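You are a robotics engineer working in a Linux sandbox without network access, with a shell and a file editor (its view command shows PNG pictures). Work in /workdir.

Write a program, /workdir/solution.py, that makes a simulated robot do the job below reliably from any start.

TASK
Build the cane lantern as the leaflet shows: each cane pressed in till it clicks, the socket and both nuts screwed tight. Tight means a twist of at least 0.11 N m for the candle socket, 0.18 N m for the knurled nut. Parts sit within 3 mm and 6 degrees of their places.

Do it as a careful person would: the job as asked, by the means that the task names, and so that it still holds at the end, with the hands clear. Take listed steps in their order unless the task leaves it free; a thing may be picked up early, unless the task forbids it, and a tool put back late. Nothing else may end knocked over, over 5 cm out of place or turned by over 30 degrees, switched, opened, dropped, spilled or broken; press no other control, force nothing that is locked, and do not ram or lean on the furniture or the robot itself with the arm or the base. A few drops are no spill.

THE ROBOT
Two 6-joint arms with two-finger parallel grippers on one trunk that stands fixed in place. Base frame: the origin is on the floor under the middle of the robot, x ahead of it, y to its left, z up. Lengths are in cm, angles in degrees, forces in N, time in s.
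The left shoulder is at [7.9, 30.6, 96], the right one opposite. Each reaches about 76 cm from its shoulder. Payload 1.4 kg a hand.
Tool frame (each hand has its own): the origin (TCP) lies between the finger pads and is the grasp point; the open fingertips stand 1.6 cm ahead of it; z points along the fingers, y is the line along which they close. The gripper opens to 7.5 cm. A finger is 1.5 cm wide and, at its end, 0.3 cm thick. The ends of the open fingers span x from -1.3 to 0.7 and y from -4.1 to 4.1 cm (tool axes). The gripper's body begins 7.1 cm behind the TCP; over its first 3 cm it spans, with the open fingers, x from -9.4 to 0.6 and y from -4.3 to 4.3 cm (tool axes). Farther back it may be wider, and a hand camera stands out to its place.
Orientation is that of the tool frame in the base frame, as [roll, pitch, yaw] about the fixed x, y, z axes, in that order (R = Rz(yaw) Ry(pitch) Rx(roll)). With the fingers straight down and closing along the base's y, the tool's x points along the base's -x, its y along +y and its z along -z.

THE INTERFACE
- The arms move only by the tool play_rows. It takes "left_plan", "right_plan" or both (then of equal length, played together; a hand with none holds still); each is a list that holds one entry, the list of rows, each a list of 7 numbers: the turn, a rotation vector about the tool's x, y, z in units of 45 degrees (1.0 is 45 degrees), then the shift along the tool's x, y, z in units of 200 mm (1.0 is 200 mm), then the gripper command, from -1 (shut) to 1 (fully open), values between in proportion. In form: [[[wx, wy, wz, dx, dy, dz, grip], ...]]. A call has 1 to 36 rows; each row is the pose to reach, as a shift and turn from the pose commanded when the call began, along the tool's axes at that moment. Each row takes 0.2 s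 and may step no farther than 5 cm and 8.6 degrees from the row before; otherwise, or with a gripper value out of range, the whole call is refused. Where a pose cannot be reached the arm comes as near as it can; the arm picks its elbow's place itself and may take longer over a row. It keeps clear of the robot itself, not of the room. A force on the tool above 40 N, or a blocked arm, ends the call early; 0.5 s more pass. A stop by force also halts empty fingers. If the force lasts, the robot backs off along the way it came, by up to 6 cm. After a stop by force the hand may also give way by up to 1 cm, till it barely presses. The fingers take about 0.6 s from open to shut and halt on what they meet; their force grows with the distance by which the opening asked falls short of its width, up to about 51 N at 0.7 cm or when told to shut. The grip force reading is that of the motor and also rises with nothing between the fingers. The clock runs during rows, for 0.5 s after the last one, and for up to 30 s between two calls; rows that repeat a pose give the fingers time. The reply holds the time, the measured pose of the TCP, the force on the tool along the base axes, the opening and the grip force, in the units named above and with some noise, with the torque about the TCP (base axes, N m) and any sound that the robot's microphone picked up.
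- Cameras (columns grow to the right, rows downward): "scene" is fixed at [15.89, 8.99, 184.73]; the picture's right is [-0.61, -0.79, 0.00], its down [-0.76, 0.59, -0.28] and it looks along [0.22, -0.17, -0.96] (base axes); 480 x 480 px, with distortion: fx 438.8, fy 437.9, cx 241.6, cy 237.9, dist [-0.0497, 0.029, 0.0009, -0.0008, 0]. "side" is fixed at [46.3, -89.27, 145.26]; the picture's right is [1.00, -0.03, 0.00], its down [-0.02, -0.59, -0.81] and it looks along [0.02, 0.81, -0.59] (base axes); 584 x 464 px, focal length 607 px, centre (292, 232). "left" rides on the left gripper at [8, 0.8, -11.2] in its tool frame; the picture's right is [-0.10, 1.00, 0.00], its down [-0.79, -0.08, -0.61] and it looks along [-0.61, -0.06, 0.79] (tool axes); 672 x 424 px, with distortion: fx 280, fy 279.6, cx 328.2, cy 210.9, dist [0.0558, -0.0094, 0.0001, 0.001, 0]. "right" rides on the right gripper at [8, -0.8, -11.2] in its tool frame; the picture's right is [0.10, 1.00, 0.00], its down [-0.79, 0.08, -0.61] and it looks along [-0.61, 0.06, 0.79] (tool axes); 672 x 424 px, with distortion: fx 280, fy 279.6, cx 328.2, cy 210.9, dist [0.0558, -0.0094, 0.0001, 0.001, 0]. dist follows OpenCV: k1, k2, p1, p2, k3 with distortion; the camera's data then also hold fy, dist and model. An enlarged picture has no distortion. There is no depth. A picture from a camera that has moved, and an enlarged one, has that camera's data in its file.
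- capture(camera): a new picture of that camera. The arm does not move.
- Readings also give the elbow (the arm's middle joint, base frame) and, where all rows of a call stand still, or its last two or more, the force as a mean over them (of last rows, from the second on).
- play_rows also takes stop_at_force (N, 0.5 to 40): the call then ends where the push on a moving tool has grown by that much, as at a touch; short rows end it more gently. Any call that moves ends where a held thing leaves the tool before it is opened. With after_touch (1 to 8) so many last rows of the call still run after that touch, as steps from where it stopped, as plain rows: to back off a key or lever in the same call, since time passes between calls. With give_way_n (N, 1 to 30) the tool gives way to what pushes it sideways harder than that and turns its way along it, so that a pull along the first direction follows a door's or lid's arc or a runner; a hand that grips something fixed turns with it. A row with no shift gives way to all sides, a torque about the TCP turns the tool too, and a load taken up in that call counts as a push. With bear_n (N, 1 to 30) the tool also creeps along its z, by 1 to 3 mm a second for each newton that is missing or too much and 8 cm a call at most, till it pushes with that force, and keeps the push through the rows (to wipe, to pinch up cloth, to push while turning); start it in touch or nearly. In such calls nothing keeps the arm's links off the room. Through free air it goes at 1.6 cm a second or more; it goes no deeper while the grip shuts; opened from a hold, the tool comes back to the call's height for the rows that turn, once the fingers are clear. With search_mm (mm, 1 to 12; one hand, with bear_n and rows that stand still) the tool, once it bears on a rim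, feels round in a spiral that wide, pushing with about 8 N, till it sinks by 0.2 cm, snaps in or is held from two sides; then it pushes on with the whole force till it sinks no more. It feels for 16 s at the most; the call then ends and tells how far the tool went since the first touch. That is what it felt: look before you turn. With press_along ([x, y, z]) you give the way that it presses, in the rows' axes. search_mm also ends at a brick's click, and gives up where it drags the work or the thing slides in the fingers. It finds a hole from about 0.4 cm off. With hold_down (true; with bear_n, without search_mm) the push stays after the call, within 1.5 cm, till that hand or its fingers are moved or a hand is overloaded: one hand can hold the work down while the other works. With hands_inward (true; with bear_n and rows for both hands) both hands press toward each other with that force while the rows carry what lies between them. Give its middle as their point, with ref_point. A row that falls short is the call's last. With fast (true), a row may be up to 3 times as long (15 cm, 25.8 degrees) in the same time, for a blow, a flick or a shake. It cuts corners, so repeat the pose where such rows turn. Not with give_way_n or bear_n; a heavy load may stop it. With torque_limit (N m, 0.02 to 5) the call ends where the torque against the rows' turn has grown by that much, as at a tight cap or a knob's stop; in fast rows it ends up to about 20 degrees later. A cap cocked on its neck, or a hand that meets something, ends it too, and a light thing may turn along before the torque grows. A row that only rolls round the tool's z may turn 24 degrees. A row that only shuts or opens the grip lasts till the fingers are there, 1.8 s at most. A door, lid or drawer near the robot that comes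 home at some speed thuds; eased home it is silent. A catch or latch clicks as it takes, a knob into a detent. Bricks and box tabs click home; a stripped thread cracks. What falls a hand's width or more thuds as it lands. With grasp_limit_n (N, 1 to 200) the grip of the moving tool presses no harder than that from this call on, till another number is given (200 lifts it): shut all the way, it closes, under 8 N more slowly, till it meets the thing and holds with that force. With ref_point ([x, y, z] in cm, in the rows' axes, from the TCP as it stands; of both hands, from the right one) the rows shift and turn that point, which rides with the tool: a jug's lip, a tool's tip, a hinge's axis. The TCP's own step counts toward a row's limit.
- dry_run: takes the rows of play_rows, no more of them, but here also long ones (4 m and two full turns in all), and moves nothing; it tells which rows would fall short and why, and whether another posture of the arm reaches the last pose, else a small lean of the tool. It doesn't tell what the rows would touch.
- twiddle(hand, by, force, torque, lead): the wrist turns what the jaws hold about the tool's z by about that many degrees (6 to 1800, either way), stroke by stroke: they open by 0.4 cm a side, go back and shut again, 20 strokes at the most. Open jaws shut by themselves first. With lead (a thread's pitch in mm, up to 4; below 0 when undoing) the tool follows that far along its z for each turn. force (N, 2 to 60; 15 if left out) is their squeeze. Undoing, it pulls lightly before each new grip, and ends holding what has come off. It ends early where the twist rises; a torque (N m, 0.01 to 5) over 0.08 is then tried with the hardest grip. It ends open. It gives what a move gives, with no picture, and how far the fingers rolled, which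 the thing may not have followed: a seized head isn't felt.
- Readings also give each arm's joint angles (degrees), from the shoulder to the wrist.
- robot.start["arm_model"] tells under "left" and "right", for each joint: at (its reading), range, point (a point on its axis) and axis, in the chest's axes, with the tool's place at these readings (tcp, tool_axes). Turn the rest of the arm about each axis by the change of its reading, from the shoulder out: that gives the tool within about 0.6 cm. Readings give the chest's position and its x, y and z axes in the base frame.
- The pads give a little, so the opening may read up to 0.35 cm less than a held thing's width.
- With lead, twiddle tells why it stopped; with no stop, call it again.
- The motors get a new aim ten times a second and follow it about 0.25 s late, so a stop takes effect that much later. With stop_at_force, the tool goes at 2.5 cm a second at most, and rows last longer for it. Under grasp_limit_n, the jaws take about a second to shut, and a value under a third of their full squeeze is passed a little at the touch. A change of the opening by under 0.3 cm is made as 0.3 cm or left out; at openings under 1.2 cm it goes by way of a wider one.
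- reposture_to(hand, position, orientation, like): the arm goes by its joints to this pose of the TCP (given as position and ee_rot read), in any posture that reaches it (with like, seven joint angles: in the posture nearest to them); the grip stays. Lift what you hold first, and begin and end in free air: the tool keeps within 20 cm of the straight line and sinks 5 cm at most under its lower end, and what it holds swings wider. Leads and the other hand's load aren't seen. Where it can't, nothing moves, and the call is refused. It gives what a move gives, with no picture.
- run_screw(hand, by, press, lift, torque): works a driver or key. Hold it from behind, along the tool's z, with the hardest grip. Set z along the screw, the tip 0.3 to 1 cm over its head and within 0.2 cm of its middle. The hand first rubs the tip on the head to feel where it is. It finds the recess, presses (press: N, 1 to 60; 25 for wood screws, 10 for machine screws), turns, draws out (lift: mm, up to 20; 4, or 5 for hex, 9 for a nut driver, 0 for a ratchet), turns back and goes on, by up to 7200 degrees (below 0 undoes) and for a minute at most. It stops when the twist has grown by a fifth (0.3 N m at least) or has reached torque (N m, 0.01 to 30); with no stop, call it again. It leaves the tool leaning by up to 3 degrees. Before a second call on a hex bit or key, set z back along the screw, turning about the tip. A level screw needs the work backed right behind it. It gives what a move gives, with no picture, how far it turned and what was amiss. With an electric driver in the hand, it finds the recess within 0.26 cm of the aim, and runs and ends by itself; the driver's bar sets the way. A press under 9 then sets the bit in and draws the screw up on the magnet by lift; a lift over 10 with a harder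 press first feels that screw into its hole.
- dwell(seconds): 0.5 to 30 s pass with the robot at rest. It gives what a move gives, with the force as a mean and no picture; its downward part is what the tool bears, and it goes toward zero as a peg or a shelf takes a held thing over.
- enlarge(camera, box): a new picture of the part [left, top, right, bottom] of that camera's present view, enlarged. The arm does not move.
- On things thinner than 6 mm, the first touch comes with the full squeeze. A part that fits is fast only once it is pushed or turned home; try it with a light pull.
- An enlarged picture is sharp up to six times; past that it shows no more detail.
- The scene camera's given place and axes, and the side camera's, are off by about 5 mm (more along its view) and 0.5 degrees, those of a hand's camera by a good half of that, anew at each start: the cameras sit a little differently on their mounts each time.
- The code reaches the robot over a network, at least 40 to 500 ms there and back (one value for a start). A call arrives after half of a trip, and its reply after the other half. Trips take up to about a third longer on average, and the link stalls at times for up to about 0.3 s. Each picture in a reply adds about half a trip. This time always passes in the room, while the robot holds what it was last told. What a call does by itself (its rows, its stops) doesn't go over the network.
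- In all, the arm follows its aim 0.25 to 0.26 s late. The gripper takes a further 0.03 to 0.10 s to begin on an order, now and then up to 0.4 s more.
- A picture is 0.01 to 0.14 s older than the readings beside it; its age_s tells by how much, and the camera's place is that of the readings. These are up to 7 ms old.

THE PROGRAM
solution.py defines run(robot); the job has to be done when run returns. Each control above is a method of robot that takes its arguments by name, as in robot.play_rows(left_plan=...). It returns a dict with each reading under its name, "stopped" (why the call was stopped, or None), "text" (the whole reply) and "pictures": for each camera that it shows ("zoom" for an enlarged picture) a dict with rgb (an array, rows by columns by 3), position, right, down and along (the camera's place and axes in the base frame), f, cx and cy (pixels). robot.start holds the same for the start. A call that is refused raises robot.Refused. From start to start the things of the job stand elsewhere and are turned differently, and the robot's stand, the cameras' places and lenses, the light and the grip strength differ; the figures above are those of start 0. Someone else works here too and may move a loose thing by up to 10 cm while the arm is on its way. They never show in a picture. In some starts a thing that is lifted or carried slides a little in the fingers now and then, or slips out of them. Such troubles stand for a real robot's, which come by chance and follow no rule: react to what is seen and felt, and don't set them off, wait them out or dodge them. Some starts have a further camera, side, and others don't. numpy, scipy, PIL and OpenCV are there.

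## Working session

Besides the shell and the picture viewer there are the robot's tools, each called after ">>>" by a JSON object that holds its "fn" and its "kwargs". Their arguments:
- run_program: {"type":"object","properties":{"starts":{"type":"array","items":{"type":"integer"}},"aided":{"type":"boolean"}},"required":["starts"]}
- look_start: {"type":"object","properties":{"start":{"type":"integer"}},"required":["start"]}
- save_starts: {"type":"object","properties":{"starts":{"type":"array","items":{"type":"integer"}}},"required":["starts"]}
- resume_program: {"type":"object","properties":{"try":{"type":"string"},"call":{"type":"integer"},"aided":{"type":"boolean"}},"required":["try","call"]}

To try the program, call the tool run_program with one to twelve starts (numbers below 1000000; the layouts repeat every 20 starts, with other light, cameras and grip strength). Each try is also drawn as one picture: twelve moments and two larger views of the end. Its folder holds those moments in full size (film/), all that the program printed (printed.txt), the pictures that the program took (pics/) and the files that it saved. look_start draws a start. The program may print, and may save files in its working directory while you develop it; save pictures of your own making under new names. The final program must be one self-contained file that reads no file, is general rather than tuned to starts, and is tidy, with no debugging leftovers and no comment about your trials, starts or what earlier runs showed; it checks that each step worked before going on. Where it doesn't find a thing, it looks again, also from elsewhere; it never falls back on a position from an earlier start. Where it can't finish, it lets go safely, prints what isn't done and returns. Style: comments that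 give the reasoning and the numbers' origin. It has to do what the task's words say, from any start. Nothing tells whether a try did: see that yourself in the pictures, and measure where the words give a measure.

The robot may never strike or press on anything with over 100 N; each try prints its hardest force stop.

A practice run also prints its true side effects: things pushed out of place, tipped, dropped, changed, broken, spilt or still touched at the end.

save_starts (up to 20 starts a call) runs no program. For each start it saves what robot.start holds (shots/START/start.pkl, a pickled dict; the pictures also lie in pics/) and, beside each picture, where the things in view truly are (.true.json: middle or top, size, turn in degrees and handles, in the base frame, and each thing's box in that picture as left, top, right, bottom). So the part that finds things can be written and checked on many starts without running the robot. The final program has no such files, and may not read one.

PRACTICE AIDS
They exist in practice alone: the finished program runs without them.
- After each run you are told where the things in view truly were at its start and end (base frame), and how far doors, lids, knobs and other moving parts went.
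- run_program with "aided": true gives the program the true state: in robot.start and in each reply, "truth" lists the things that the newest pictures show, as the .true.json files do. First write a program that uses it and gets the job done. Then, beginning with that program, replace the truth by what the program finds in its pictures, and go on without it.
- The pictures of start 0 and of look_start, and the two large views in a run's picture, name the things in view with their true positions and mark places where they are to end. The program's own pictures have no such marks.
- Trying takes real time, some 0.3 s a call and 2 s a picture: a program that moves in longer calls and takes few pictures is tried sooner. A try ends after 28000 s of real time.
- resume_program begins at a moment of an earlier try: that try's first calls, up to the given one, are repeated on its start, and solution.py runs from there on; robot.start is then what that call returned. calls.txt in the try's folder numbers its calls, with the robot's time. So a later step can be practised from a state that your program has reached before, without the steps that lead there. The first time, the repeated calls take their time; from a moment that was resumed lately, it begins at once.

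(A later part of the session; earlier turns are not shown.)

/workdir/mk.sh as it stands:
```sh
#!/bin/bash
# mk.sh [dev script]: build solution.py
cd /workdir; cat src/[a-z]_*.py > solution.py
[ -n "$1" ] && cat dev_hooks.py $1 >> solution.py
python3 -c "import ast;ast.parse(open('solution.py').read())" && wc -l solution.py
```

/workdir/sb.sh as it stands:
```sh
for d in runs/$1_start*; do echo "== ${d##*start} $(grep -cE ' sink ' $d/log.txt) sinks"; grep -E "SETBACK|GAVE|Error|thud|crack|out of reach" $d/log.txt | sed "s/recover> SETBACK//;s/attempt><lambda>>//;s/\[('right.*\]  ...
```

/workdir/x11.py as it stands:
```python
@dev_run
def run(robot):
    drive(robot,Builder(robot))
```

>>> {"fn": "resume_program", "kwargs": {"try": "040_start84", "call": 64, "aided": true}}

```text
start 84: the program ran to its end; ended at 267 s after 81 calls; force stops 0; side effects: none; picture: runs/043_start84/film.png
truly, at the start (base frame, cm): lantern foot middle [50.5, 5.4, 79.0], turned 34.0 degrees; short candle middle [34.5, 9.2, 75.9], turned 40.0 degrees; lantern glass middle [60.1, -29.7, 77.8], turned -117.0 degrees; lantern ring middle [38.1, 28.1, 74.7], turned -70.0 degrees; candle socket middle [36.6, -29.2, 75.5], turned -47.0 degrees; lantern cane middle [34.5, 43.0, 78.7], turned -90.0 degrees; lantern cane middle [38.3, 43.0, 78.7], turned -90.0 degrees; lantern cane middle [42.1, 43.0, 78.7], turned -90.0 degrees; lantern cane middle [45.9, 43.0, 78.7], turned -90.0 degrees; lantern cane middle [49.7, 43.0, 78.7], turned -90.0 degrees; lantern cane middle [53.5, 43.0, 78.7], turned -90.0 degrees; lantern cane middle [34.5, -19.0, 78.7], turned -90.0 degrees; lantern cane middle [38.3, -19.0, 78.7], turned -90.0 degrees; lantern cane middle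 [42.1, -19.0, 78.7], turned -90.0 degrees; lantern cane middle [45.9, -19.0, 78.7], turned -90.0 degrees; lantern cane middle [49.7, -19.0, 78.7], turned -90.0 degrees
truly, at the end (base frame, cm): lantern foot middle [37.8, -2.8, 79.0], turned 28.0 degrees; short candle middle [34.5, 9.2, 75.9], turned 40.0 degrees; lantern glass middle [60.1, -29.7, 77.8], turned -117.0 degrees; lantern ring middle [38.1, 28.1, 74.7], turned -70.0 degrees; candle socket middle [37.8, -2.8, 77.7], turned -54.0 degrees; lantern cane middle [34.5, 43.0, 78.7], turned -90.0 degrees; lantern cane middle [38.3, 43.0, 78.7], turned -90.0 degrees; lantern cane middle [42.1, 43.0, 78.7], turned -90.0 degrees; lantern cane middle [45.9, 43.0, 78.7], turned -90.0 degrees; lantern cane middle [49.7, 43.0, 78.7], turned -90.0 degrees; lantern cane middle [53.5, 43.0, 78.7], turned -90.0 degrees; lantern cane middle [34.5, -19.0, 78.7], turned -90.0 degrees; lantern cane middle [38.3, -19.0, 78.7], turned -90.0 degrees; lantern cane middle [42.1, -19.0, 78.7], turned -90.0 degrees; lantern cane middle [45.9, -19.0, 78.7], turned -90.0 degrees; lantern cane middle [49.7, -19.0, 78.7], turned -90.0 degrees
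ALL DONE
```

```bash
cd /workdir; L=$(ls -d runs/043*)/log.txt; grep -E "STEP|SETBACK|approach>|lower_into|spot|Error|stand_off|DONE|reach" $L | cut -c1-180
```

```text
[64 0s] === STEP 1 standing the foot ready
[66 134s]   spot foot [49.4   6.86 73.84] yaw 35.6 tilt 0.1 TRUE [50.5, 5.4] z[74.0, 84.0] yaw 34.0 tilt 0
[68 137s]   spot foot [49.43  6.85 73.88] yaw 35.6 tilt 0.1 TRUE [50.5, 5.4] z[74.0, 84.0] yaw 34.0 tilt 0
[68 137s] approach> left foot [44.24  3.32 81.19] heading -29 lean 10
[71 143s]   spot foot [49.42  6.64 73.91] yaw 35.5 tilt 0.1 TRUE [50.5, 5.4] z[74.0, 84.0] yaw 34.0 tilt 0
[89 170s] === STEP 2 starting the socket
[92 183s]   spot socket [ 36.63 -28.4   73.78] yaw 0.0 tilt 0.0 TRUE [36.6, -29.2] z[74.0, 77.0] yaw -47.0 tilt 0
[92 183s] approach> right socket [ 36.28 -28.4   76.92] heading 0 lean 20
[95 192s]   spot socket [ 36.72 -28.5   73.75] yaw 0.0 tilt 0.2 TRUE [36.6, -29.2] z[74.0, 77.0] yaw -47.0 tilt 0
[102 203s] lower_into> right socket [36.83 -1.97 78.72] heading 67 lean 20
[102 203s]   stand_off shift [12.   -9.    2.88] low 7.0
[106 210s]   spot foot [37.   -1.61 73.66] yaw 30.1 tilt 0.1 TRUE [38.0, -2.6] z[74.0, 84.0] yaw 28.0 tilt 0
[109 216s]   spot foot [37.04 -1.42 73.97] yaw 30.1 tilt 0.0 TRUE [38.0, -2.6] z[74.0, 84.0] yaw 28.0 tilt 0
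[112 218s]   spot foot [36.97 -1.4  73.96] yaw 30.1 tilt 0.0 TRUE [38.0, -2.6] z[74.0, 84.0] yaw 28.0 tilt 0
[138 250s]   lower_into height 0.43
[145 267s] ALL DONE
```

```bash
cd /workdir; rm -rf tmp/src_044; cp -r src tmp/src_044; bash mk.sh x11.py; df -h /workdir | tail -1
```

```text
2239 solution.py
/dev/vda        252G  8.7G   73G  11% /
```

>>> {"fn": "run_program", "kwargs": {"starts": [100,102,104,106,108,111,113,114,115,116,118,107], "aided": true}}

```text
start 100: the program ran to its end; ended at 2221 s after 1304 calls; force stops 0; side effects: none; picture: runs/044_start100/film.png
truly, at the start (base frame, cm): lantern foot middle [51.2, -14.7, 79.0], turned 93.0 degrees; short candle middle [34.9, -6.5, 75.9], turned 107.0 degrees; lantern glass middle [35.3, -20.3, 77.8], turned 59.0 degrees; lantern ring middle [50.6, 6.3, 74.7], turned -74.0 degrees; candle socket middle [61.5, -27.8, 75.5], turned -55.0 degrees; lantern cane middle [39.5, 23.0, 78.7], turned -90.0 degrees; lantern cane middle [43.3, 23.0, 78.7], turned -90.0 degrees; lantern cane middle [47.1, 23.0, 78.7], turned -90.0 degrees; lantern cane middle [50.9, 23.0, 78.7], turned -90.0 degrees; lantern cane middle [54.7, 23.0, 78.7], turned -90.0 degrees; lantern cane middle [58.5, 23.0, 78.7], turned -90.0 degrees; lantern cane middle [39.5, -39.0, 78.7], turned -90.0 degrees; lantern cane middle [43.3, -39.0, 78.7], turned -90.0 degrees; lantern cane middle [47.1, -39.0, 78.7], turned -90.0 degrees; lantern cane middle [50.9, -39.0, 78.7], turned -90.0 degrees; lantern cane middle [54.7, -39.0, 78.7], turned -90.0 degrees
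truly, at the end (base frame, cm): lantern foot middle [38.7, 5.0, 79.0], turned 101.0 degrees; short candle middle [38.7, 5.1, 79.2], turned 117.0 degrees; lantern glass middle [38.6, 5.0, 79.6], turned 99.0 degrees; lantern ring middle [38.7, 4.9, 82.3], turned -80.0 degrees; candle socket middle [38.7, 5.0, 77.3], turned 29.0 degrees; lantern cane middle [44.2, 2.1, 78.7], turned -78.0 degrees; lantern cane middle [42.4, 0.0, 78.7], turned -50.0 degrees; lantern cane middle [44.9, 4.7, 78.7], turned 18.0 degrees; lantern cane middle [44.4, 7.5, 78.7], turned -112.0 degrees; lantern cane middle [42.8, 9.7, 78.7], turned -64.0 degrees; lantern cane middle [40.3, 11.0, 78.7], turned -105.0 degrees; lantern cane middle [35.0, 10.0, 78.7], turned 11.0 degrees; lantern cane middle [33.2, 7.9, 78.7], turned 24.0 degrees; lantern cane middle [32.5, 5.2, 78.7], turned 39.0 degrees; lantern cane middle [37.1, -1.0, 78.7], turned 115.0 degrees; lantern cane middle [33.0, 2.5, 78.7], turned -67.0 degrees
ALL DONE

start 102: the program ran to its end; ended at 2179 s after 1284 calls; force stops 0; side effects: none; picture: runs/044_start102/film.png
truly, at the start (base frame, cm): lantern foot middle [53.2, 1.5, 79.0], turned 5.0 degrees; short candle middle [47.2, -39.2, 75.9], turned -145.0 degrees; lantern glass middle [77.6, -25.2, 77.8], turned 21.0 degrees; lantern ring middle [38.2, 21.6, 74.7], turned -14.0 degrees; candle socket middle [50.3, -12.6, 75.5], turned -38.0 degrees; lantern cane middle [39.5, 33.0, 78.7], turned -90.0 degrees; lantern cane middle [43.3, 33.0, 78.7], turned -90.0 degrees; lantern cane middle [47.1, 33.0, 78.7], turned -90.0 degrees; lantern cane middle [50.9, 33.0, 78.7], turned -90.0 degrees; lantern cane middle [54.7, 33.0, 78.7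], turned -90.0 degrees; lantern cane middle [58.5, 33.0, 78.7], turned -90.0 degrees; lantern cane middle [39.5, -29.0, 78.7], turned -90.0 degrees; lantern cane middle [43.3, -29.0, 78.7], turned -90.0 degrees; lantern cane middle [47.1, -29.0, 78.7], turned -90.0 degrees; lantern cane middle [50.9, -29.0, 78.7], turned -90.0 degrees; lantern cane middle [54.7, -29.0, 78.7], turned -90.0 degrees
truly, at the end (base frame, cm): lantern foot middle [38.5, -6.5, 79.0], turned 72.0 degrees; short candle middle [38.6, -6.5, 79.2], turned -124.0 degrees; lantern glass middle [38.6, -6.4, 79.6], turned 94.0 degrees; lantern ring middle [38.6, -6.5, 82.3], turned -82.0 degrees; candle socket middle [38.5, -6.5, 77.3], turned 6.0 degrees; lantern cane middle [34.3, -11.0, 78.7], turned 162.0 degrees; lantern cane middle [32.7, -8.7, 78.7], turned 150.0 degrees; lantern cane middle [32.4, -5.9, 78.7], turned 142.0 degrees; lantern cane middle [37.7, -0.3, 78.7], turned 57.0 degrees; lantern cane middle [33.2, -3.3, 78.7], turned -120.0 degrees; lantern cane middle [35.1, -1.3, 78.7], turned -65.0 degrees; lantern cane middle [42.8, -2.0, 78.7], turned -160.0 degrees; lantern cane middle [44.3, -4.3, 78.7], turned -175.0 degrees; lantern cane middle [44.7, -7.0, 78.7], turned 163.0 degrees; lantern cane middle [43.9, -9.7, 78.7], turned -75.0 degrees; lantern cane middle [42.0, -11.7, 78.7], turned -123.0 degrees
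ALL DONE

start 104: the program ran to its end; ended at 3311 s after 1650 calls; force stops 1, the hardest at 40 N; side effects: none; picture: runs/044_start104/film.png
truly, at the start (base frame, cm): lantern foot middle [50.5, 5.4, 79.0], turned 34.0 degrees; short candle middle [34.5, 9.2, 75.9], turned 40.0 degrees; lantern glass middle [60.1, -29.7, 77.8], turned -117.0 degrees; lantern ring middle [38.1, 28.1, 74.7], turned -70.0 degrees; candle socket middle [36.6, -29.2, 75.5], turned -47.0 degrees; lantern cane middle [34.5, 43.0, 78.7], turned -90.0 degrees; lantern cane middle [38.3, 43.0, 78.7], turned -90.0 degrees; lantern cane middle [42.1, 43.0, 78.7], turned -90.0 degrees; lantern cane middle [45.9, 43.0, 78.7], turned -90.0 degrees; lantern cane middle [49.7, 43.0, 78.7], turned -90.0 degrees; lantern cane middle [53.5, 43.0, 78.7], turned -90.0 degrees; lantern cane middle [34.5, -19.0, 78.7], turned -90.0 degrees; lantern cane middle [38.3, -19.0, 78.7], turned -90.0 degrees; lantern cane middle [42.1, -19.0, 78.7], turned -90.0 degrees; lantern cane middle [45.9, -19.0, 78.7], turned -90.0 degrees; lantern cane middle [49.7, -19.0, 78.7], turned -90.0 degrees
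truly, at the end (base frame, cm): lantern foot middle [37.9, -1.7, 79.0], turned 38.0 degrees; short candle middle [37.9, -1.8, 79.2], turned 34.0 degrees; lantern glass middle [37.9, -1.8, 79.6], turned -71.0 degrees; lantern ring middle [37.9, -1.8, 82.3], turned -117.0 degrees; candle socket middle [37.9, -1.7, 77.3], turned 104.0 degrees; lantern cane middle [40.7, 3.8, 78.7], turned 161.0 degrees; lantern cane middle [31.9, -3.0, 78.7], turned 150.0 degrees; lantern cane middle [38.0, 4.5, 78.7], turned 168.0 degrees; lantern cane middle [31.9, -0.3, 78.7], turned -90.0 degrees; lantern cane middle [35.3, 3.9, 78.7], turned 62.0 degrees; lantern cane middle [33.1, 2.2, 78.7], turned -143.0 degrees; lantern cane middle [44.0, -0.4, 78.7], turned 172.0 degrees; lantern cane middle [43.9, -3.2, 78.7], turned -56.0 degrees; lantern cane middle [42.7, -5.6, 78.7], turned -105.0 degrees; lantern cane middle [40.5, -7.3, 78.7], turned -78.0 degrees; lantern cane middle [37.8, -7.9, 78.7], turned -127.0 degrees
ALL DONE

start 106: the program ran to its end; ended at 2579 s after 1417 calls; force stops 0; side effects: none; picture: runs/044_start106/film.png
truly, at the start (base frame, cm): lantern foot middle [60.4, -16.3, 79.0], turned -175.0 degrees; short candle middle [46.0, -14.2, 75.9], turned -165.0 degrees; lantern glass middle [39.0, -43.7, 77.8], turned -145.0 degrees; lantern ring middle [56.9, 12.3, 74.7], turned 50.0 degrees; candle socket middle [39.0, -3.7, 75.5], turned -86.0 degrees; lantern cane middle [39.5, 28.0, 78.7], turned -90.0 degrees; lantern cane middle [43.3, 28.0, 78.7], turned -90.0 degrees; lantern cane middle [47.1, 28.0, 78.7], turned -90.0 degrees; lantern cane middle [50.9, 28.0, 78.7], turned -90.0 degrees; lantern cane middle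 [54.7, 28.0, 78.7], turned -90.0 degrees; lantern cane middle [58.5, 28.0, 78.7], turned -90.0 degrees; lantern cane middle [39.5, -34.0, 78.7], turned -90.0 degrees; lantern cane middle [43.3, -34.0, 78.7], turned -90.0 degrees; lantern cane middle [47.1, -34.0, 78.7], turned -90.0 degrees; lantern cane middle [50.9, -34.0, 78.7], turned -90.0 degrees; lantern cane middle [54.7, -34.0, 78.7], turned -90.0 degrees
truly, at the end (base frame, cm): lantern foot middle [38.7, -5.5, 79.0], turned 68.0 degrees; short candle middle [38.7, -5.5, 79.2], turned -153.0 degrees; lantern glass middle [38.7, -5.5, 79.6], turned -83.0 degrees; lantern ring middle [38.7, -5.6, 82.3], turned -9.0 degrees; candle socket middle [38.7, -5.5, 77.3], turned -62.0 degrees; lantern cane middle [34.1, -9.7, 78.7], turned -95.0 degrees; lantern cane middle [32.8, -7.3, 78.7], turned -109.0 degrees; lantern cane middle [32.6, -4.6, 78.7], turned -89.0 degrees; lantern cane middle [38.2, 0.7, 78.7], turned -178.0 degrees; lantern cane middle [33.6, -2.0, 78.7], turned 8.0 degrees; lantern cane middle [35.6, -0.1, 78.7], turned -58.0 degrees; lantern cane middle [43.2, -1.3, 78.7], turned -44.0 degrees; lantern cane middle [44.6, -3.7, 78.7], turned -58.0 degrees; lantern cane middle [44.8, -6.4, 78.7], turned -68.0 degrees; lantern cane middle [43.8, -9.0, 78.7], turned -104.0 degrees; lantern cane middle [41.8, -10.9, 78.7], turned 7.0 degrees
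ALL DONE

start 108: the program ran to its end; ended at 2291 s after 1366 calls; force stops 0; side effects: none; picture: runs/044_start108/film.png
truly, at the start (base frame, cm): lantern foot middle [47.6, -6.7, 79.0], turned 90.0 degrees; short candle middle [44.2, -23.9, 75.9], turned 68.0 degrees; lantern glass middle [62.5, -21.3, 77.8], turned 66.0 degrees; lantern ring middle [41.6, 14.9, 74.7], turned -77.0 degrees; candle socket middle [36.9, -23.8, 75.5], turned 134.0 degrees; lantern cane middle [39.5, 28.0, 78.7], turned -90.0 degrees; lantern cane middle [43.3, 28.0, 78.7], turned -90.0 degrees; lantern cane middle [47.1, 28.0, 78.7], turned -90.0 degrees; lantern cane middle [50.9, 28.0, 78.7], turned -90.0 degrees; lantern cane middle [54.7, 28.0, 78.7], turned -90.0 degrees; lantern cane middle [58.5, 28.0, 78.7], turned -90.0 degrees; lantern cane middle [39.5, -34.0, 78.7], turned -90.0 degrees; lantern cane middle [43.3, -34.0, 78.7], turned -90.0 degrees; lantern cane middle [47.1, -34.0, 78.7], turned -90.0 degrees; lantern cane middle [50.9, -34.0, 78.7], turned -90.0 degrees; lantern cane middle [54.7, -34.0, 78.7], turned -90.0 degrees
truly, at the end (base frame, cm): lantern foot middle [40.0, -7.7, 79.0], turned 44.0 degrees; short candle middle [40.0, -7.7, 79.2], turned 103.0 degrees; lantern glass middle [40.0, -7.7, 79.6], turned 87.0 degrees; lantern ring middle [40.0, -7.7, 82.3], turned -84.0 degrees; candle socket middle [40.0, -7.7, 77.3], turned 110.0 degrees; lantern cane middle [34.1, -9.6, 78.7], turned -143.0 degrees; lantern cane middle [42.1, -1.8, 78.7], turned -91.0 degrees; lantern cane middle [33.8, -6.9, 78.7], turned -112.0 degrees; lantern cane middle [39.4, -1.5, 78.7], turned -68.0 degrees; lantern cane middle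 [34.8, -4.3, 78.7], turned 6.0 degrees; lantern cane middle [36.8, -2.4, 78.7], turned -143.0 degrees; lantern cane middle [45.9, -5.7, 78.7], turned -50.0 degrees; lantern cane middle [46.1, -8.4, 78.7], turned -27.0 degrees; lantern cane middle [45.2, -11.0, 78.7], turned 34.0 degrees; lantern cane middle [43.2, -13.0, 78.7], turned -16.0 degrees; lantern cane middle [40.6, -13.8, 78.7], turned 11.0 degrees
ALL DONE

start 111: the program ran to its end; ended at 2285 s after 1329 calls; force stops 0; side effects: none; picture: runs/044_start111/film.png
truly, at the start (base frame, cm): lantern foot middle [53.9, 2.4, 79.0], turned -88.0 degrees; short candle middle [67.3, 2.4, 75.9], turned 14.0 degrees; lantern glass middle [51.9, -35.3, 77.8], turned -154.0 degrees; lantern ring middle [41.2, 21.8, 74.7], turned -89.0 degrees; candle socket middle [49.3, -14.7, 75.5], turned -66.0 degrees; lantern cane middle [39.5, 33.0, 78.7], turned -90.0 degrees; lantern cane middle [43.3, 33.0, 78.7], turned -90.0 degrees; lantern cane middle [47.1, 33.0, 78.7], turned -90.0 degrees; lantern cane middle [50.9, 33.0, 78.7], turned -90.0 degrees; lantern cane middle [54.7, 33.0, 78.7], turned -90.0 degrees; lantern cane middle [58.5, 33.0, 78.7], turned -90.0 degrees; lantern cane middle [39.5, -29.0, 78.7], turned -90.0 degrees; lantern cane middle [43.3, -29.0, 78.7], turned -90.0 degrees; lantern cane middle [47.1, -29.0, 78.7], turned -90.0 degrees; lantern cane middle [50.9, -29.0, 78.7], turned -90.0 degrees; lantern cane middle [54.7, -29.0, 78.7], turned -90.0 degrees
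truly, at the end (base frame, cm): lantern foot middle [38.8, -9.9, 79.0], turned -147.0 degrees; short candle middle [38.7, -10.0, 79.2], turned -50.0 degrees; lantern glass middle [38.7, -9.9, 79.6], turned -121.0 degrees; lantern ring middle [38.7, -10.0, 82.3], turned -122.0 degrees; candle socket middle [38.8, -9.9, 77.3], turned -114.0 degrees; lantern cane middle [32.6, -10.7, 78.7], turned 123.0 degrees; lantern cane middle [42.0, -4.6, 78.7], turned 154.0 degrees; lantern cane middle [32.9, -8.0, 78.7], turned 126.0 degrees; lantern cane middle [39.4, -3.8, 78.7], turned -179.0 degrees; lantern cane middle [34.3, -5.6, 78.7], turned -136.0 degrees; lantern cane middle [36.6, -4.1, 78.7], turned -154.0 degrees; lantern cane middle [44.9, -9.2, 78.7], turned 169.0 degrees; lantern cane middle [44.6, -11.9, 78.7], turned 153.0 degrees; lantern cane middle [43.2, -14.3, 78.7], turned 123.0 degrees; lantern cane middle [40.9, -15.8, 78.7], turned -117.0 degrees; lantern cane middle [38.1, -16.1, 78.7], turned -125.0 degrees
ALL DONE

start 113: the program ran to its end; ended at 2372 s after 1284 calls; force stops 0; side effects: none; picture: runs/044_start113/film.png
truly, at the start (base frame, cm): lantern foot middle [35.6, 12.0, 79.0], turned 0.0 degrees; short candle middle [52.3, -19.0, 75.9], turned 100.0 degrees; lantern glass middle [56.4, -27.8, 77.8], turned 36.0 degrees; lantern ring middle [34.3, 29.8, 74.7], turned -88.0 degrees; candle socket middle [30.6, -9.1, 75.5], turned 91.0 degrees; lantern cane middle [29.5, 43.0, 78.7], turned -90.0 degrees; lantern cane middle [33.3, 43.0, 78.7], turned -90.0 degrees; lantern cane middle [37.1, 43.0, 78.7], turned -90.0 degrees; lantern cane middle [40.9, 43.0, 78.7], turned -90.0 degrees; lantern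 cane middle [44.7, 43.0, 78.7], turned -90.0 degrees; lantern cane middle [48.5, 43.0, 78.7], turned -90.0 degrees; lantern cane middle [29.5, -19.0, 78.7], turned -90.0 degrees; lantern cane middle [33.3, -19.0, 78.7], turned -90.0 degrees; lantern cane middle [37.1, -19.0, 78.7], turned -90.0 degrees; lantern cane middle [40.9, -19.0, 78.7], turned -90.0 degrees; lantern cane middle [44.7, -19.0, 78.7], turned -90.0 degrees
truly, at the end (base frame, cm): lantern foot middle [34.9, 12.7, 79.0], turned -6.0 degrees; short candle middle [34.9, 12.8, 79.2], turned 148.0 degrees; lantern glass middle [34.9, 12.7, 79.6], turned 82.0 degrees; lantern ring middle [35.0, 12.8, 82.3], turned -160.0 degrees; candle socket middle [34.9, 12.7, 77.3], turned 75.0 degrees; lantern cane middle [40.7, 14.8, 78.7], turned -94.0 degrees; lantern cane middle [39.3, 17.2, 78.7], turned -179.0 degrees; lantern cane middle [36.9, 18.6, 78.7], turned -177.0 degrees; lantern cane middle [34.2, 18.9, 78.7], turned -171.0 degrees; lantern cane middle [31.6, 17.9, 78.7], turned 139.0 degrees; lantern cane middle [29.6, 16.0, 78.7], turned -134.0 degrees; lantern cane middle [40.2, 9.5, 78.7], turned -150.0 degrees; lantern cane middle [38.3, 7.5, 78.7], turned -102.0 degrees; lantern cane middle [35.7, 6.6, 78.7], turned -125.0 degrees; lantern cane middle [29.1, 10.6, 78.7], turned 159.0 degrees; lantern cane middle [33.0, 6.8, 78.7], turned -141.0 degrees
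ALL DONE

start 114: the program ran to its end; ended at 1014 s after 658 calls; force stops 0; side effects: lantern cane11 is still touched; picture: runs/044_start114/film.png
truly, at the start (base frame, cm): lantern foot middle [53.4, -9.3, 79.0], turned 103.0 degrees; short candle middle [48.7, -26.8, 75.9], turned -82.0 degrees; lantern glass middle [73.1, -5.5, 77.8], turned -49.0 degrees; lantern ring middle [50.4, 10.2, 74.7], turned -85.0 degrees; candle socket middle [45.9, -49.7, 75.5], turned 99.0 degrees; lantern cane middle [44.5, 23.0, 78.7], turned -90.0 degrees; lantern cane middle [48.3, 23.0, 78.7], turned -90.0 degrees; lantern cane middle [52.1, 23.0, 78.7], turned -90.0 degrees; lantern cane middle [55.9, 23.0, 78.7], turned -90.0 degrees; lantern cane middle [59.7, 23.0, 78.7], turned -90.0 degrees; lantern cane middle [63.5, 23.0, 78.7], turned -90.0 degrees; lantern cane middle [44.5, -39.0, 78.7], turned -90.0 degrees; lantern cane middle [48.3, -39.0, 78.7], turned -90.0 degrees; lantern cane middle [52.1, -39.0, 78.7], turned -90.0 degrees; lantern cane middle [55.9, -39.0, 78.7], turned -90.0 degrees; lantern cane middle [59.7, -39.0, 78.7], turned -90.0 degrees
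truly, at the end (base frame, cm): lantern foot middle [43.4, -10.2, 79.0], turned 43.0 degrees; short candle middle [43.4, -10.1, 79.2], turned -44.0 degrees; lantern glass middle [43.4, -10.2, 79.6], turned -3.0 degrees; lantern ring middle [50.4, 10.2, 74.7], turned -85.0 degrees; candle socket middle [43.4, -10.2, 77.3], turned 107.0 degrees; lantern cane middle [44.5, 23.0, 78.7], turned -90.0 degrees; lantern cane middle [48.3, 23.0, 78.7], turned -90.0 degrees; lantern cane middle [52.1, 23.0, 78.7], turned -90.0 degrees; lantern cane middle [55.9, 23.0, 78.7], turned -90.0 degrees; lantern cane middle [59.7, 23.0, 78.7], turned -90.0 degrees; lantern cane middle [63.5, 23.0, 78.7], turned -90.0 degrees; lantern cane middle [49.3, -8.3, 78.7], turned -55.0 degrees; lantern cane middle [49.5, -11.1, 78.7], turned -30.0 degrees; lantern cane middle [48.6, -13.6, 78.7], turned 34.0 degrees; lantern cane middle [46.5, -15.5, 78.7], turned -17.0 degrees; lantern cane middle [43.9, -16.4, 78.7], turned -10.0 degrees
GAVE UP 11 cane 6 need at least one array to concatenate

start 115: the program ran to its end; ended at 2357 s after 1336 calls; force stops 0; side effects: none; picture: runs/044_start115/film.png
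truly, at the start (base frame, cm): lantern foot middle [45.6, 2.1, 79.0], turned -86.0 degrees; short candle middle [57.8, -1.1, 75.9], turned -176.0 degrees; lantern glass middle [63.0, -8.2, 77.8], turned 113.0 degrees; lantern ring middle [44.0, 20.0, 74.7], turned -90.0 degrees; candle socket middle [54.0, -18.3, 75.5], turned 49.0 degrees; lantern cane middle [39.5, 33.0, 78.7], turned -90.0 degrees; lantern cane middle [43.3, 33.0, 78.7], turned -90.0 degrees; lantern cane middle [47.1, 33.0, 78.7], turned -90.0 degrees; lantern cane middle [50.9, 33.0, 78.7], turned -90.0 degrees; lantern cane middle [54.7, 33.0, 78.7], turned -90.0 degrees; lantern cane middle [58.5, 33.0, 78.7], turned -90.0 degrees; lantern cane middle [39.5, -29.0, 78.7], turned -90.0 degrees; lantern cane middle [43.3, -29.0, 78.7], turned -90.0 degrees; lantern cane middle [47.1, -29.0, 78.7], turned -90.0 degrees; lantern cane middle [50.9, -29.0, 78.7], turned -90.0 degrees; lantern cane middle [54.7, -29.0, 78.7], turned -90.0 degrees
truly, at the end (base frame, cm): lantern foot middle [41.3, -9.8, 79.0], turned -151.0 degrees; short candle middle [41.3, -9.8, 79.2], turned 162.0 degrees; lantern glass middle [41.2, -9.8, 79.6], turned 121.0 degrees; lantern ring middle [41.2, -9.8, 82.3], turned -125.0 degrees; candle socket middle [41.3, -9.8, 77.3], turned 145.0 degrees; lantern cane middle [44.8, -4.8, 78.7], turned 152.0 degrees; lantern cane middle [35.1, -10.2, 78.7], turned 141.0 degrees; lantern cane middle [42.3, -3.7, 78.7], turned 159.0 degrees; lantern cane middle [35.5, -7.5, 78.7], turned -98.0 degrees; lantern cane middle [39.5, -3.9, 78.7], turned 54.0 degrees; lantern cane middle [37.1, -5.2, 78.7], turned 120.0 degrees; lantern cane middle [47.5, -9.5, 78.7], turned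 164.0 degrees; lantern cane middle [47.0, -12.2, 78.7], turned -150.0 degrees; lantern cane middle [45.4, -14.4, 78.7], turned -113.0 degrees; lantern cane middle [43.0, -15.8, 78.7], turned -136.0 degrees; lantern cane middle [40.3, -15.9, 78.7], turned -128.0 degrees
ALL DONE

start 116: the program ran to its end; ended at 2664 s after 1210 calls; force stops 0; side effects: none; picture: runs/044_start116/film.png
truly, at the start (base frame, cm): lantern foot middle [55.5, -14.1, 79.0], turned -94.0 degrees; short candle middle [52.8, -48.5, 75.9], turned -66.0 degrees; lantern glass middle [56.2, -30.2, 77.8], turned -46.0 degrees; lantern ring middle [49.0, 9.4, 74.7], turned -63.0 degrees; candle socket middle [40.2, -24.5, 75.5], turned -158.0 degrees; lantern cane middle [44.5, 23.0, 78.7], turned -90.0 degrees; lantern cane middle [48.3, 23.0, 78.7], turned -90.0 degrees; lantern cane middle [52.1, 23.0, 78.7], turned -90.0 degrees; lantern cane middle [55.9, 23.0, 78.7], turned -90.0 degrees; lantern cane middle [59.7, 23.0, 78.7], turned -90.0 degrees; lantern cane middle [63.5, 23.0, 78.7], turned -90.0 degrees; lantern cane middle [44.5, -39.0, 78.7], turned -90.0 degrees; lantern cane middle [48.3, -39.0, 78.7], turned -90.0 degrees; lantern cane middle [52.1, -39.0, 78.7], turned -90.0 degrees; lantern cane middle [55.9, -39.0, 78.7], turned -90.0 degrees; lantern cane middle [59.7, -39.0, 78.7], turned -90.0 degrees
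truly, at the end (base frame, cm): lantern foot middle [44.7, -9.9, 79.0], turned -137.0 degrees; short candle middle [44.7, -9.9, 79.2], turned -15.0 degrees; lantern glass middle [44.6, -9.8, 79.6], turned -17.0 degrees; lantern ring middle [44.8, -9.9, 82.3], turned -60.0 degrees; candle socket middle [44.7, -9.9, 77.3], turned -129.0 degrees; lantern cane middle [46.9, -4.1, 78.7], turned -91.0 degrees; lantern cane middle [38.8, -11.8, 78.7], turned -114.0 degrees; lantern cane middle [38.5, -9.0, 78.7], turned -99.0 degrees; lantern cane middle [44.2, -3.7, 78.7], turned -68.0 degrees; lantern cane middle [39.5, -6.5, 78.7], turned -106.0 degrees; lantern cane middle [41.5, -4.6, 78.7], turned -42.0 degrees; lantern cane middle [50.6, -8.0, 78.7], turned 12.0 degrees; lantern cane middle [50.8, -10.8, 78.7], turned -17.0 degrees; lantern cane middle [49.8, -13.3, 78.7], turned 34.0 degrees; lantern cane middle [47.8, -15.2, 78.7], turned -4.0 degrees; lantern cane middle [45.2, -16.1, 78.7], turned -39.0 degrees
GAVE UP 21 starting nut 2 the nut 2 cannot be brought to its place

start 118: the program ran to its end; ended at 2630 s after 1429 calls; force stops 0; side effects: none; picture: runs/044_start118/film.png
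truly, at the start (base frame, cm): lantern foot middle [48.0, 4.0, 79.0], turned -83.0 degrees; short candle middle [58.9, -33.6, 75.9], turned 89.0 degrees; lantern glass middle [68.3, 1.9, 77.8], turned 155.0 degrees; lantern ring middle [47.0, 23.7, 74.7], turned -96.0 degrees; candle socket middle [51.3, -14.7, 75.5], turned -141.0 degrees; lantern cane middle [44.5, 38.0, 78.7], turned -90.0 degrees; lantern cane middle [48.3, 38.0, 78.7], turned -90.0 degrees; lantern cane middle [52.1, 38.0, 78.7], turned -90.0 degrees; lantern cane middle [55.9, 38.0, 78.7], turned -90.0 degrees; lantern cane middle [59.7, 38.0, 78.7], turned -90.0 degrees; lantern cane middle [63.5, 38.0, 78.7], turned -90.0 degrees; lantern cane middle [44.5, -24.0, 78.7], turned -90.0 degrees; lantern cane middle [48.3, -24.0, 78.7], turned -90.0 degrees; lantern cane middle [52.1, -24.0, 78.7], turned -90.0 degrees; lantern cane middle [55.9, -24.0, 78.7], turned -90.0 degrees; lantern cane middle [59.7, -24.0, 78.7], turned -90.0 degrees
truly, at the end (base frame, cm): lantern foot middle [43.0, -3.1, 79.0], turned -93.0 degrees; short candle middle [43.0, -3.1, 79.2], turned 137.0 degrees; lantern glass middle [43.0, -3.1, 79.6], turned 84.0 degrees; lantern ring middle [43.0, -3.1, 82.3], turned -119.0 degrees; candle socket middle [43.0, -3.1, 77.3], turned -76.0 degrees; lantern cane middle [39.9, -8.6, 78.7], turned 164.0 degrees; lantern cane middle [37.9, -6.7, 78.7], turned 162.0 degrees; lantern cane middle [36.8, -4.2, 78.7], turned 120.0 degrees; lantern cane middle [37.0, -1.4, 78.7], turned 144.0 degrees; lantern cane middle [40.6, 2.6, 78.7], turned 179.0 degrees; lantern cane middle [38.3, 1.0, 78.7], turned -151.0 degrees; lantern cane middle [48.0, 0.4, 78.7], turned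 -146.0 degrees; lantern cane middle [49.1, -2.1, 78.7], turned -98.0 degrees; lantern cane middle [46.0, 2.3, 78.7], turned -131.0 degrees; lantern cane middle [48.9, -4.9, 78.7], turned -61.0 degrees; lantern cane middle [47.6, -7.3, 78.7], turned -80.0 degrees
ALL DONE

start 107: the program ran to its end; ended at 2244 s after 1273 calls; force stops 0; side effects: none; picture: runs/044_start107/film.png
truly, at the start (base frame, cm): lantern foot middle [63.1, -4.2, 79.0], turned -84.0 degrees; short candle middle [41.3, -10.5, 75.9], turned 122.0 degrees; lantern glass middle [41.7, -28.8, 77.8], turned -131.0 degrees; lantern ring middle [47.8, 28.5, 74.7], turned -60.0 degrees; candle socket middle [39.7, 2.5, 75.5], turned -81.0 degrees; lantern cane middle [39.5, 43.0, 78.7], turned -90.0 degrees; lantern cane middle [43.3, 43.0, 78.7], turned -90.0 degrees; lantern cane middle [47.1, 43.0, 78.7], turned -90.0 degrees; lantern cane middle [50.9, 43.0, 78.7], turned -90.0 degrees; lantern cane middle [54.7, 43.0, 78.7], turned -90.0 degrees; lantern cane middle [58.5, 43.0, 78.7], turned -90.0 degrees; lantern cane middle [39.5, -19.0, 78.7], turned -90.0 degrees; lantern cane middle [43.3, -19.0, 78.7], turned -90.0 degrees; lantern cane middle [47.1, -19.0, 78.7], turned -90.0 degrees; lantern cane middle [50.9, -19.0, 78.7], turned -90.0 degrees; lantern cane middle [54.7, -19.0, 78.7], turned -90.0 degrees
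truly, at the end (base frame, cm): lantern foot middle [39.4, 1.6, 79.0], turned -90.0 degrees; short candle middle [39.3, 1.6, 79.2], turned 129.0 degrees; lantern glass middle [39.4, 1.6, 79.6], turned -87.0 degrees; lantern ring middle [39.4, 1.7, 82.3], turned -90.0 degrees; candle socket middle [39.4, 1.6, 77.3], turned -21.0 degrees; lantern cane middle [44.2, -2.3, 78.7], turned 138.0 degrees; lantern cane middle [42.1, -4.0, 78.7], turned -180.0 degrees; lantern cane middle [45.4, 0.2, 78.7], turned 168.0 degrees; lantern cane middle [45.4, 3.0, 78.7], turned -112.0 degrees; lantern cane middle [44.2, 5.5, 78.7], turned 151.0 degrees; lantern cane middle [42.1, 7.2, 78.7], turned -127.0 degrees; lantern cane middle [36.7, 7.2, 78.7], turned 7.0 degrees; lantern cane middle [34.5, 5.5, 78.7], turned -87.0 degrees; lantern cane middle [33.3, 3.0, 78.7], turned -75.0 degrees; lantern cane middle [33.3, 0.2, 78.7], turned -62.0 degrees; lantern cane middle [36.7, -4.0, 78.7], turned 135.0 degrees
ALL DONE
```

```bash
cd /workdir; bash sb.sh 044 12
```

```text
== 100 20 sinks
== 102 24 sinks
== 104 23 sinks
[104 231s]  Setback('a move was cut short') attempt>fit>lower_into>travel>_move>move>run_rows>
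[1321 2397s]  Setback('a move was cut short') attempt>fit_nut>fit>fetch>shift>set_down>travel>_move>move>run_rows>
[1348 2481s]  Setback('the nut 2 cannot be brought to its place') attempt>fit_nut>fit>fetch>
[1366 2574s]  Setback('a move was cut short') attempt>fit_nut>fit>fetch>shift>take>approach>steer>run_rows>
[1382 2653s]  Setback('the nut 2 cannot be brought to its place') attempt>fit_nut>fit>fetch>
[1397 2738s]  Setback('the nut 2 has shifted, so its grasp is planned anew') attempt>fit_nut>fit>fetch>shift>take>approach>
[1532 3045s]  Setback('the fingers missed the nut 2') attempt>tighten>
== 106 21 sinks
[73 165s]  Lost('the nut 1 is not where it was') attempt>place_foot><genexpr>>shift>take>close_on>
== 107 21 sinks
== 108 25 sinks
== 111 21 sinks
== 113 20 sinks
[79 190s]  Setback('a move was cut short') attempt>fit>fetch>take>lift>_move>move>run_rows>
== 114 13 sinks
[645 1001s]  Setback('a cane did not click') attempt>fit_cane>
[646 1002s]  ValueError('need at least one array to concatenate') attempt>recover>empty_hands>put_back>lower_into>stand_off>hull>vstack>
[647 1003s]  ValueError('need at least one array to concatenate') attempt>recover>empty_hands>put_back>lower_into>stand_off>hull>vstack>
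[648 1004s]  ValueError('need at least one array to concatenate') attempt>recover>empty_hands>put_back>lower_into>stand_off>hull>vstack>
[649 1005s]  ValueError('need at least one array to concatenate') attempt>recover>empty_hands>put_back>lower_into>stand_off>hull>vstack>
[650 1006s]  ValueError('need at least one array to concatenate') attempt>recover>empty_hands>put_back>lower_into>stand_off>hull>vstack>
[651 1007s] GAVE UP 11 cane 6 need at least one array to concatenate
== 115 22 sinks
== 116 22 sinks
[1112 2182s]  Setback('a move was cut short') attempt>fit_nut>fit>fetch>shift>set_down>travel>_move>move>run_rows>
[1139 2267s]  Setback('the nut 2 cannot be brought to its place') attempt>fit_nut>fit>fetch>
[1153 2344s]  Setback('the nut 2 cannot be brought to its place') attempt>fit_nut>fit>fetch>
[1167 2420s]  Setback('the nut 2 cannot be brought to its place') attempt>fit_nut>fit>fetch>
[1181 2496s]  Setback('the nut 2 cannot be brought to its place') attempt>fit_nut>fit>fetch>
[1195 2575s]  Setback('the nut 2 cannot be brought to its place') attempt>fit_nut>fit>fetch>
[1209 2654s] GAVE UP 21 starting nut 2 the nut 2 cannot be brought to its place
== 118 28 sinks
[829 1471s]  Setback('a move was cut short') attempt>fit_nut>fit>fetch>shift>set_down>travel>_move>move>run_rows>
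```

```bash
cd /workdir; w(){ L=runs/044_start$1/log.txt; n=$(grep -n "^\[$2 " $L|head -1|cut -d: -f1); sed -n "$((n-$3)),$((n+$4))p" $L|cut -c1-${5:-200}; }; w 114 645 62 3 190; echo; grep -E "snap|heard" runs/044_start114/log.txt | cut -c1-140
```

```text
[592 928s]    carry cane 8 top 4.9 to [ 50.81 -21.51]
[595 934s]    fit f0595_137.jpg r0.5 sup 0.99 n 70 step [-0.08 -0.01  0.07  0.04 -0.36 -0.06]
[595 934s]    fit f0595_138.jpg r0.5 sup 0.99 n 75 step [-0.11  0.01  1.15 -0.28 -2.67  0.43]
[595 934s]   look_in_hand cane 8 sup 0.99 [ 51.19 -21.07  77.01] yaw 67.2 tilt 0.5 pinch [ 0.45 -0.01  1.63] mid -0.01 TRUE [46.5, -15.6] z[74.6, 82.8] yaw -17.0 tilt 0
[596 934s]    fit f0596_139.jpg r7.8 sup 0.77 n 448 step [-0.02  0.02 -0.36 -0.    0.29 -0.19]
[596 934s]    fit f0596_140.jpg r7.8 sup 0.77 n 448 step [-0.02  0.02 -0.36 -0.    0.29 -0.18]
[596 934s]    fit f0596_141.jpg r7.8 sup 0.77 n 448 step [-0.02  0.02 -0.36 -0.    0.29 -0.18]
[596 934s]   spot foot [44.09 -9.23 73.72] yaw 44.7 tilt 0.3 TRUE [43.4, -10.2] z[74.0, 84.0] yaw 43.0 tilt 0
[596 934s]    carry cane 8 top 4.3 to [ 40.42 -19.27]
[599 939s]    fit f0599_142.jpg r7.8 sup 0.83 n 393 step [ 0.19 -0.07 -0.17 -0.16  0.08 -0.1 ]
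[599 939s]   spot foot [44.28 -9.15 73.91] yaw 44.6 tilt 0.2 TRUE [43.4, -10.2] z[74.0, 84.0] yaw 43.0 tilt 0
[600 940s]   steer z 76.83 miss [-0.26 -0.03 -0.36  0.09  0.5   0.15]
[601 941s]   steer z 76.53 miss [ 0.13 -0.03  0.04  0.2  -0.29  0.07]
[602 941s]    fit f0602_143.jpg r7.8 sup 0.94 n 405 step [-0.02  0.01 -0.2  -0.17  0.09  0.17]
[602 941s]   spot foot [44.26 -9.15 73.88] yaw 44.8 tilt 0.2 TRUE [43.4, -10.2] z[74.0, 84.0] yaw 43.0 tilt 0
[603 942s]   steer z 76.05 miss [ 0.15  0.01  0.04  0.17 -0.34  0.11]
[604 943s]   steer z 76.05 miss [ 0.13  0.    0.01  0.11 -0.29 -0.19]
[605 944s]   steer z 76.05 miss [ 0.12  0.    0.    0.11 -0.29 -0.19]
[606 945s]   steer z 76.05 miss [ 0.12  0.02  0.    0.12 -0.28 -0.19]
[607 946s]   steer z 76.05 miss [ 0.11  0.01  0.01 -0.07 -0.19  0.1 ]
[608 947s]   steer z 75.74 miss [ 0.11  0.01  0.31 -0.07 -0.19  0.1 ]
[609 949s]   press 3 z 75.95 miss [ 0.09 -0.05  0.07 -0.16 -0.14  0.  ] F [0.1, -0.1, 5.1]
[610 950s]   press 5 z 75.92 miss [ 0.07 -0.06  0.08 -0.23 -0.09 -0.1 ] F [-1.3, -1.4, 5.8]
[610 950s]   sink cane 8 1.50
[611 952s]   steer z 76.90 miss [-0.36 -0.16 -0.51 -0.49  0.79 -0.14]
[612 954s]   steer z 76.40 miss [-0.05 -0.06  0.03 -0.27  0.2  -0.02]
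[613 954s]   steer z 76.05 miss [-0.11 -0.    0.02 -0.31  0.33 -0.07]
[614 956s]   steer z 76.05 miss [-0.1  -0.02  0.02 -0.36  0.26 -0.03]
[615 956s]   steer z 76.05 miss [-0.1  -0.02  0.02 -0.36  0.26 -0.03]
[616 957s]   steer z 76.05 miss [-0.01 -0.05  0.    0.26 -0.02 -0.14]
[617 958s]   steer z 75.74 miss [ 0.13  0.12  0.3   0.36 -0.24 -0.06]
[618 959s]   steer z 75.43 miss [ 0.19  0.14  0.61  0.49 -0.41 -0.12]
[619 961s]   press 3 z 75.94 miss [ 0.15  0.13  0.08  0.28 -0.38 -0.08] F [-0.7, -1.4, 3.9]
[620 962s]   press 5 z 75.92 miss [ 0.14  0.08  0.08  0.27 -0.38  0.12] F [-2.5, -1.0, 6.3]
[620 962s]   sink cane 8 1.50
[621 964s]   steer z 76.90 miss [-0.23 -0.01 -0.71  0.21  0.47  0.05]
[622 966s]   steer z 76.40 miss [-0.05  0.07 -0.21  0.25  0.16  0.08]
[623 966s]   steer z 76.05 miss [ 0.    0.08 -0.    0.26 -0.02  0.06]
[624 967s]   steer z 75.74 miss [ 0.01  0.12  0.3   0.34 -0.07  0.06]
[625 968s]   steer z 75.43 miss [ 0.06  0.18  0.62  0.47 -0.23  0.1 ]
[626 970s]   press 3 z 75.95 miss [ 0.03  0.17  0.07  0.39 -0.18  0.1 ] F [0.1, -0.6, 4.7]
[627 972s]   press 5 z 75.92 miss [ 0.04  0.12  0.08  0.36 -0.25  0.04] F [-1.6, 0.0, 6.0]
[627 972s]   sink cane 8 1.51
[628 974s]   steer z 76.90 miss [-0.4   0.02 -0.6  -0.1   0.72  0.4 ]
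[629 974s]   steer z 76.40 miss [-0.1   0.03 -0.12  0.04  0.19  0.11]
[630 976s]   steer z 76.05 miss [-0.06  0.07 -0.04  0.08  0.08  0.15]
[631 976s]   steer z 76.05 miss [-0.04  0.03 -0.04  0.08  0.08  0.15]
[632 978s]   steer z 75.74 miss [0.01 0.08 0.19 0.03 0.01 0.29]
[633 978s]   steer z 75.43 miss [ 0.23  0.09  0.25  0.09 -0.46  0.19]
[634 980s]   steer z 75.12 miss [ 0.15  0.01  0.02 -0.04 -0.29  0.15]
[635 980s]   steer z 74.82 miss [ 0.11  0.15  0.13  0.   -0.21  0.31]
[636 982s]   steer z 74.51 miss [ 0.16  0.13  0.42  0.05 -0.33  0.15]
[637 983s]   press 3 z 74.83 miss [ 0.2   0.11  0.06  0.1  -0.44 -0.11] F [-1.4, 0.0, 5.1]
[638 985s]   press 5 z 74.79 miss [ 0.23  0.06  0.06  0.15 -0.55 -0.17] F [-0.3, -0.8, 7.1]
[638 985s]   sink cane 8 0.35
[638 985s]   lower_into height 0.35
[639 987s]   press 9 z 74.50 miss [ 0.25  0.12  0.28  0.23 -0.41 -0.15] F [-0.1, -0.5, 12.1]
[640 989s]   press 13 z 74.50 miss [ 0.24  0.15  0.23  0.32 -0.46 -0.14] F [-1.8, -0.9, 15.2]
[641 991s]   press 16 z 74.50 miss [ 0.13  0.15  0.18  0.36 -0.21 -0.16] F [-0.3, -0.4, 16.9]
[642 992s]   press 19 z 74.50 miss [ 0.05  0.12  0.1   0.31 -0.09 -0.2 ] F [-1.5, -1.6, 18.7]
[643 994s]   press 23 z 74.50 miss [-0.38 -0.08 -0.39 -0.04  0.68 -0.36] F [-1.4, -0.4, 22.1]
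[644 996s]   press 28 z 74.50 miss [-0.47 -0.2  -0.48 -0.13  0.91 -0.44] F [-0.5, -0.7, 25.4]
[645 1001s]   steer z 74.50 miss [ 0.34  0.4   0.27  0.9  -0.8   0.18]
[645 1001s] recover> SETBACK Setback('a cane did not click') [('right', 'cane 8', 0.76, None), ('left', None, 7.5, None)] attempt>fit_cane>
[646 1002s]   grip (0,) width 0.76
[646 1002s] lower_into> right cane 8 [ 63.78 -37.57  82.43] heading -6 lean 38

[442 719s]    play_rows {'heard': 'snap'}
[479 770s]    play_rows {'heard': 'snap'}
[512 816s]    play_rows {'heard': 'snap'}
[545 861s]    play_rows {'heard': 'snap'}
[578 907s]    play_rows {'heard': 'snap'}
```

```bash
cd /workdir; for s in 104 113 116 118; do echo == $s; grep -E "play_rows \{|reposture" runs/044_start$s/log.txt | grep -vE "torque|heard': 'a? ?snap" | cut -c1-420 | head -8; done
```

```text
== 104
[103 230s]    play_rows {'stopped': 'stopped in row 4 (right hand): the held thing left the tool; the commanded pose is now the measured one', 'stopped in row 4 (right hand)': 'the held thing left the tool; the commanded pose is now the measured one'}
[1320 2396s]    play_rows {'stopped': 'stopped in row 4 (left hand): the held thing left the tool; the commanded pose is now the measured one', 'stopped in row 4 (left hand)': 'the held thing left the tool; the commanded pose is now the measured one'}
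[1365 2573s]    play_rows {'stopped': 'stopped in row 3 (left hand): the force on the tool passed its limit at 40 N (the readings are from after the stop); the commanded pose is now the measured one', 'stops so far': '1, the hardest at 40 N', 'stopped in row 3 (left hand)': 'the force on the tool passed its limit at 40 N (the readings are from after the stop); the commanded pose is now the measured one'}
[1366 2574s]    reposture_to {'stops so far': '1, the hardest at 40 N'}
[1367 2575s]    play_rows {'stops so far': '1, the hardest at 40 N'}
[1368 2578s]    play_rows {'stops so far': '1, the hardest at 40 N'}
[1369 2582s]    play_rows {'stops so far': '1, the hardest at 40 N'}
[1370 2589s]    play_rows {'stops so far': '1, the hardest at 40 N'}
== 113
[78 189s]    play_rows {'stopped': 'stopped in row 8 (left hand): the held thing left the tool; the commanded pose is now the measured one', 'stopped in row 8 (left hand)': 'the held thing left the tool; the commanded pose is now the measured one'}
== 116
[1111 2181s]    play_rows {'stopped': 'stopped in row 6 (left hand): the held thing left the tool; the commanded pose is now the measured one', 'stopped in row 6 (left hand)': 'the held thing left the tool; the commanded pose is now the measured one'}
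== 118
[828 1470s]    play_rows {'stopped': 'stopped in row 8 (left hand): the held thing left the tool; the commanded pose is now the measured one', 'stopped in row 8 (left hand)': 'the held thing left the tool; the commanded pose is now the measured one'}
```

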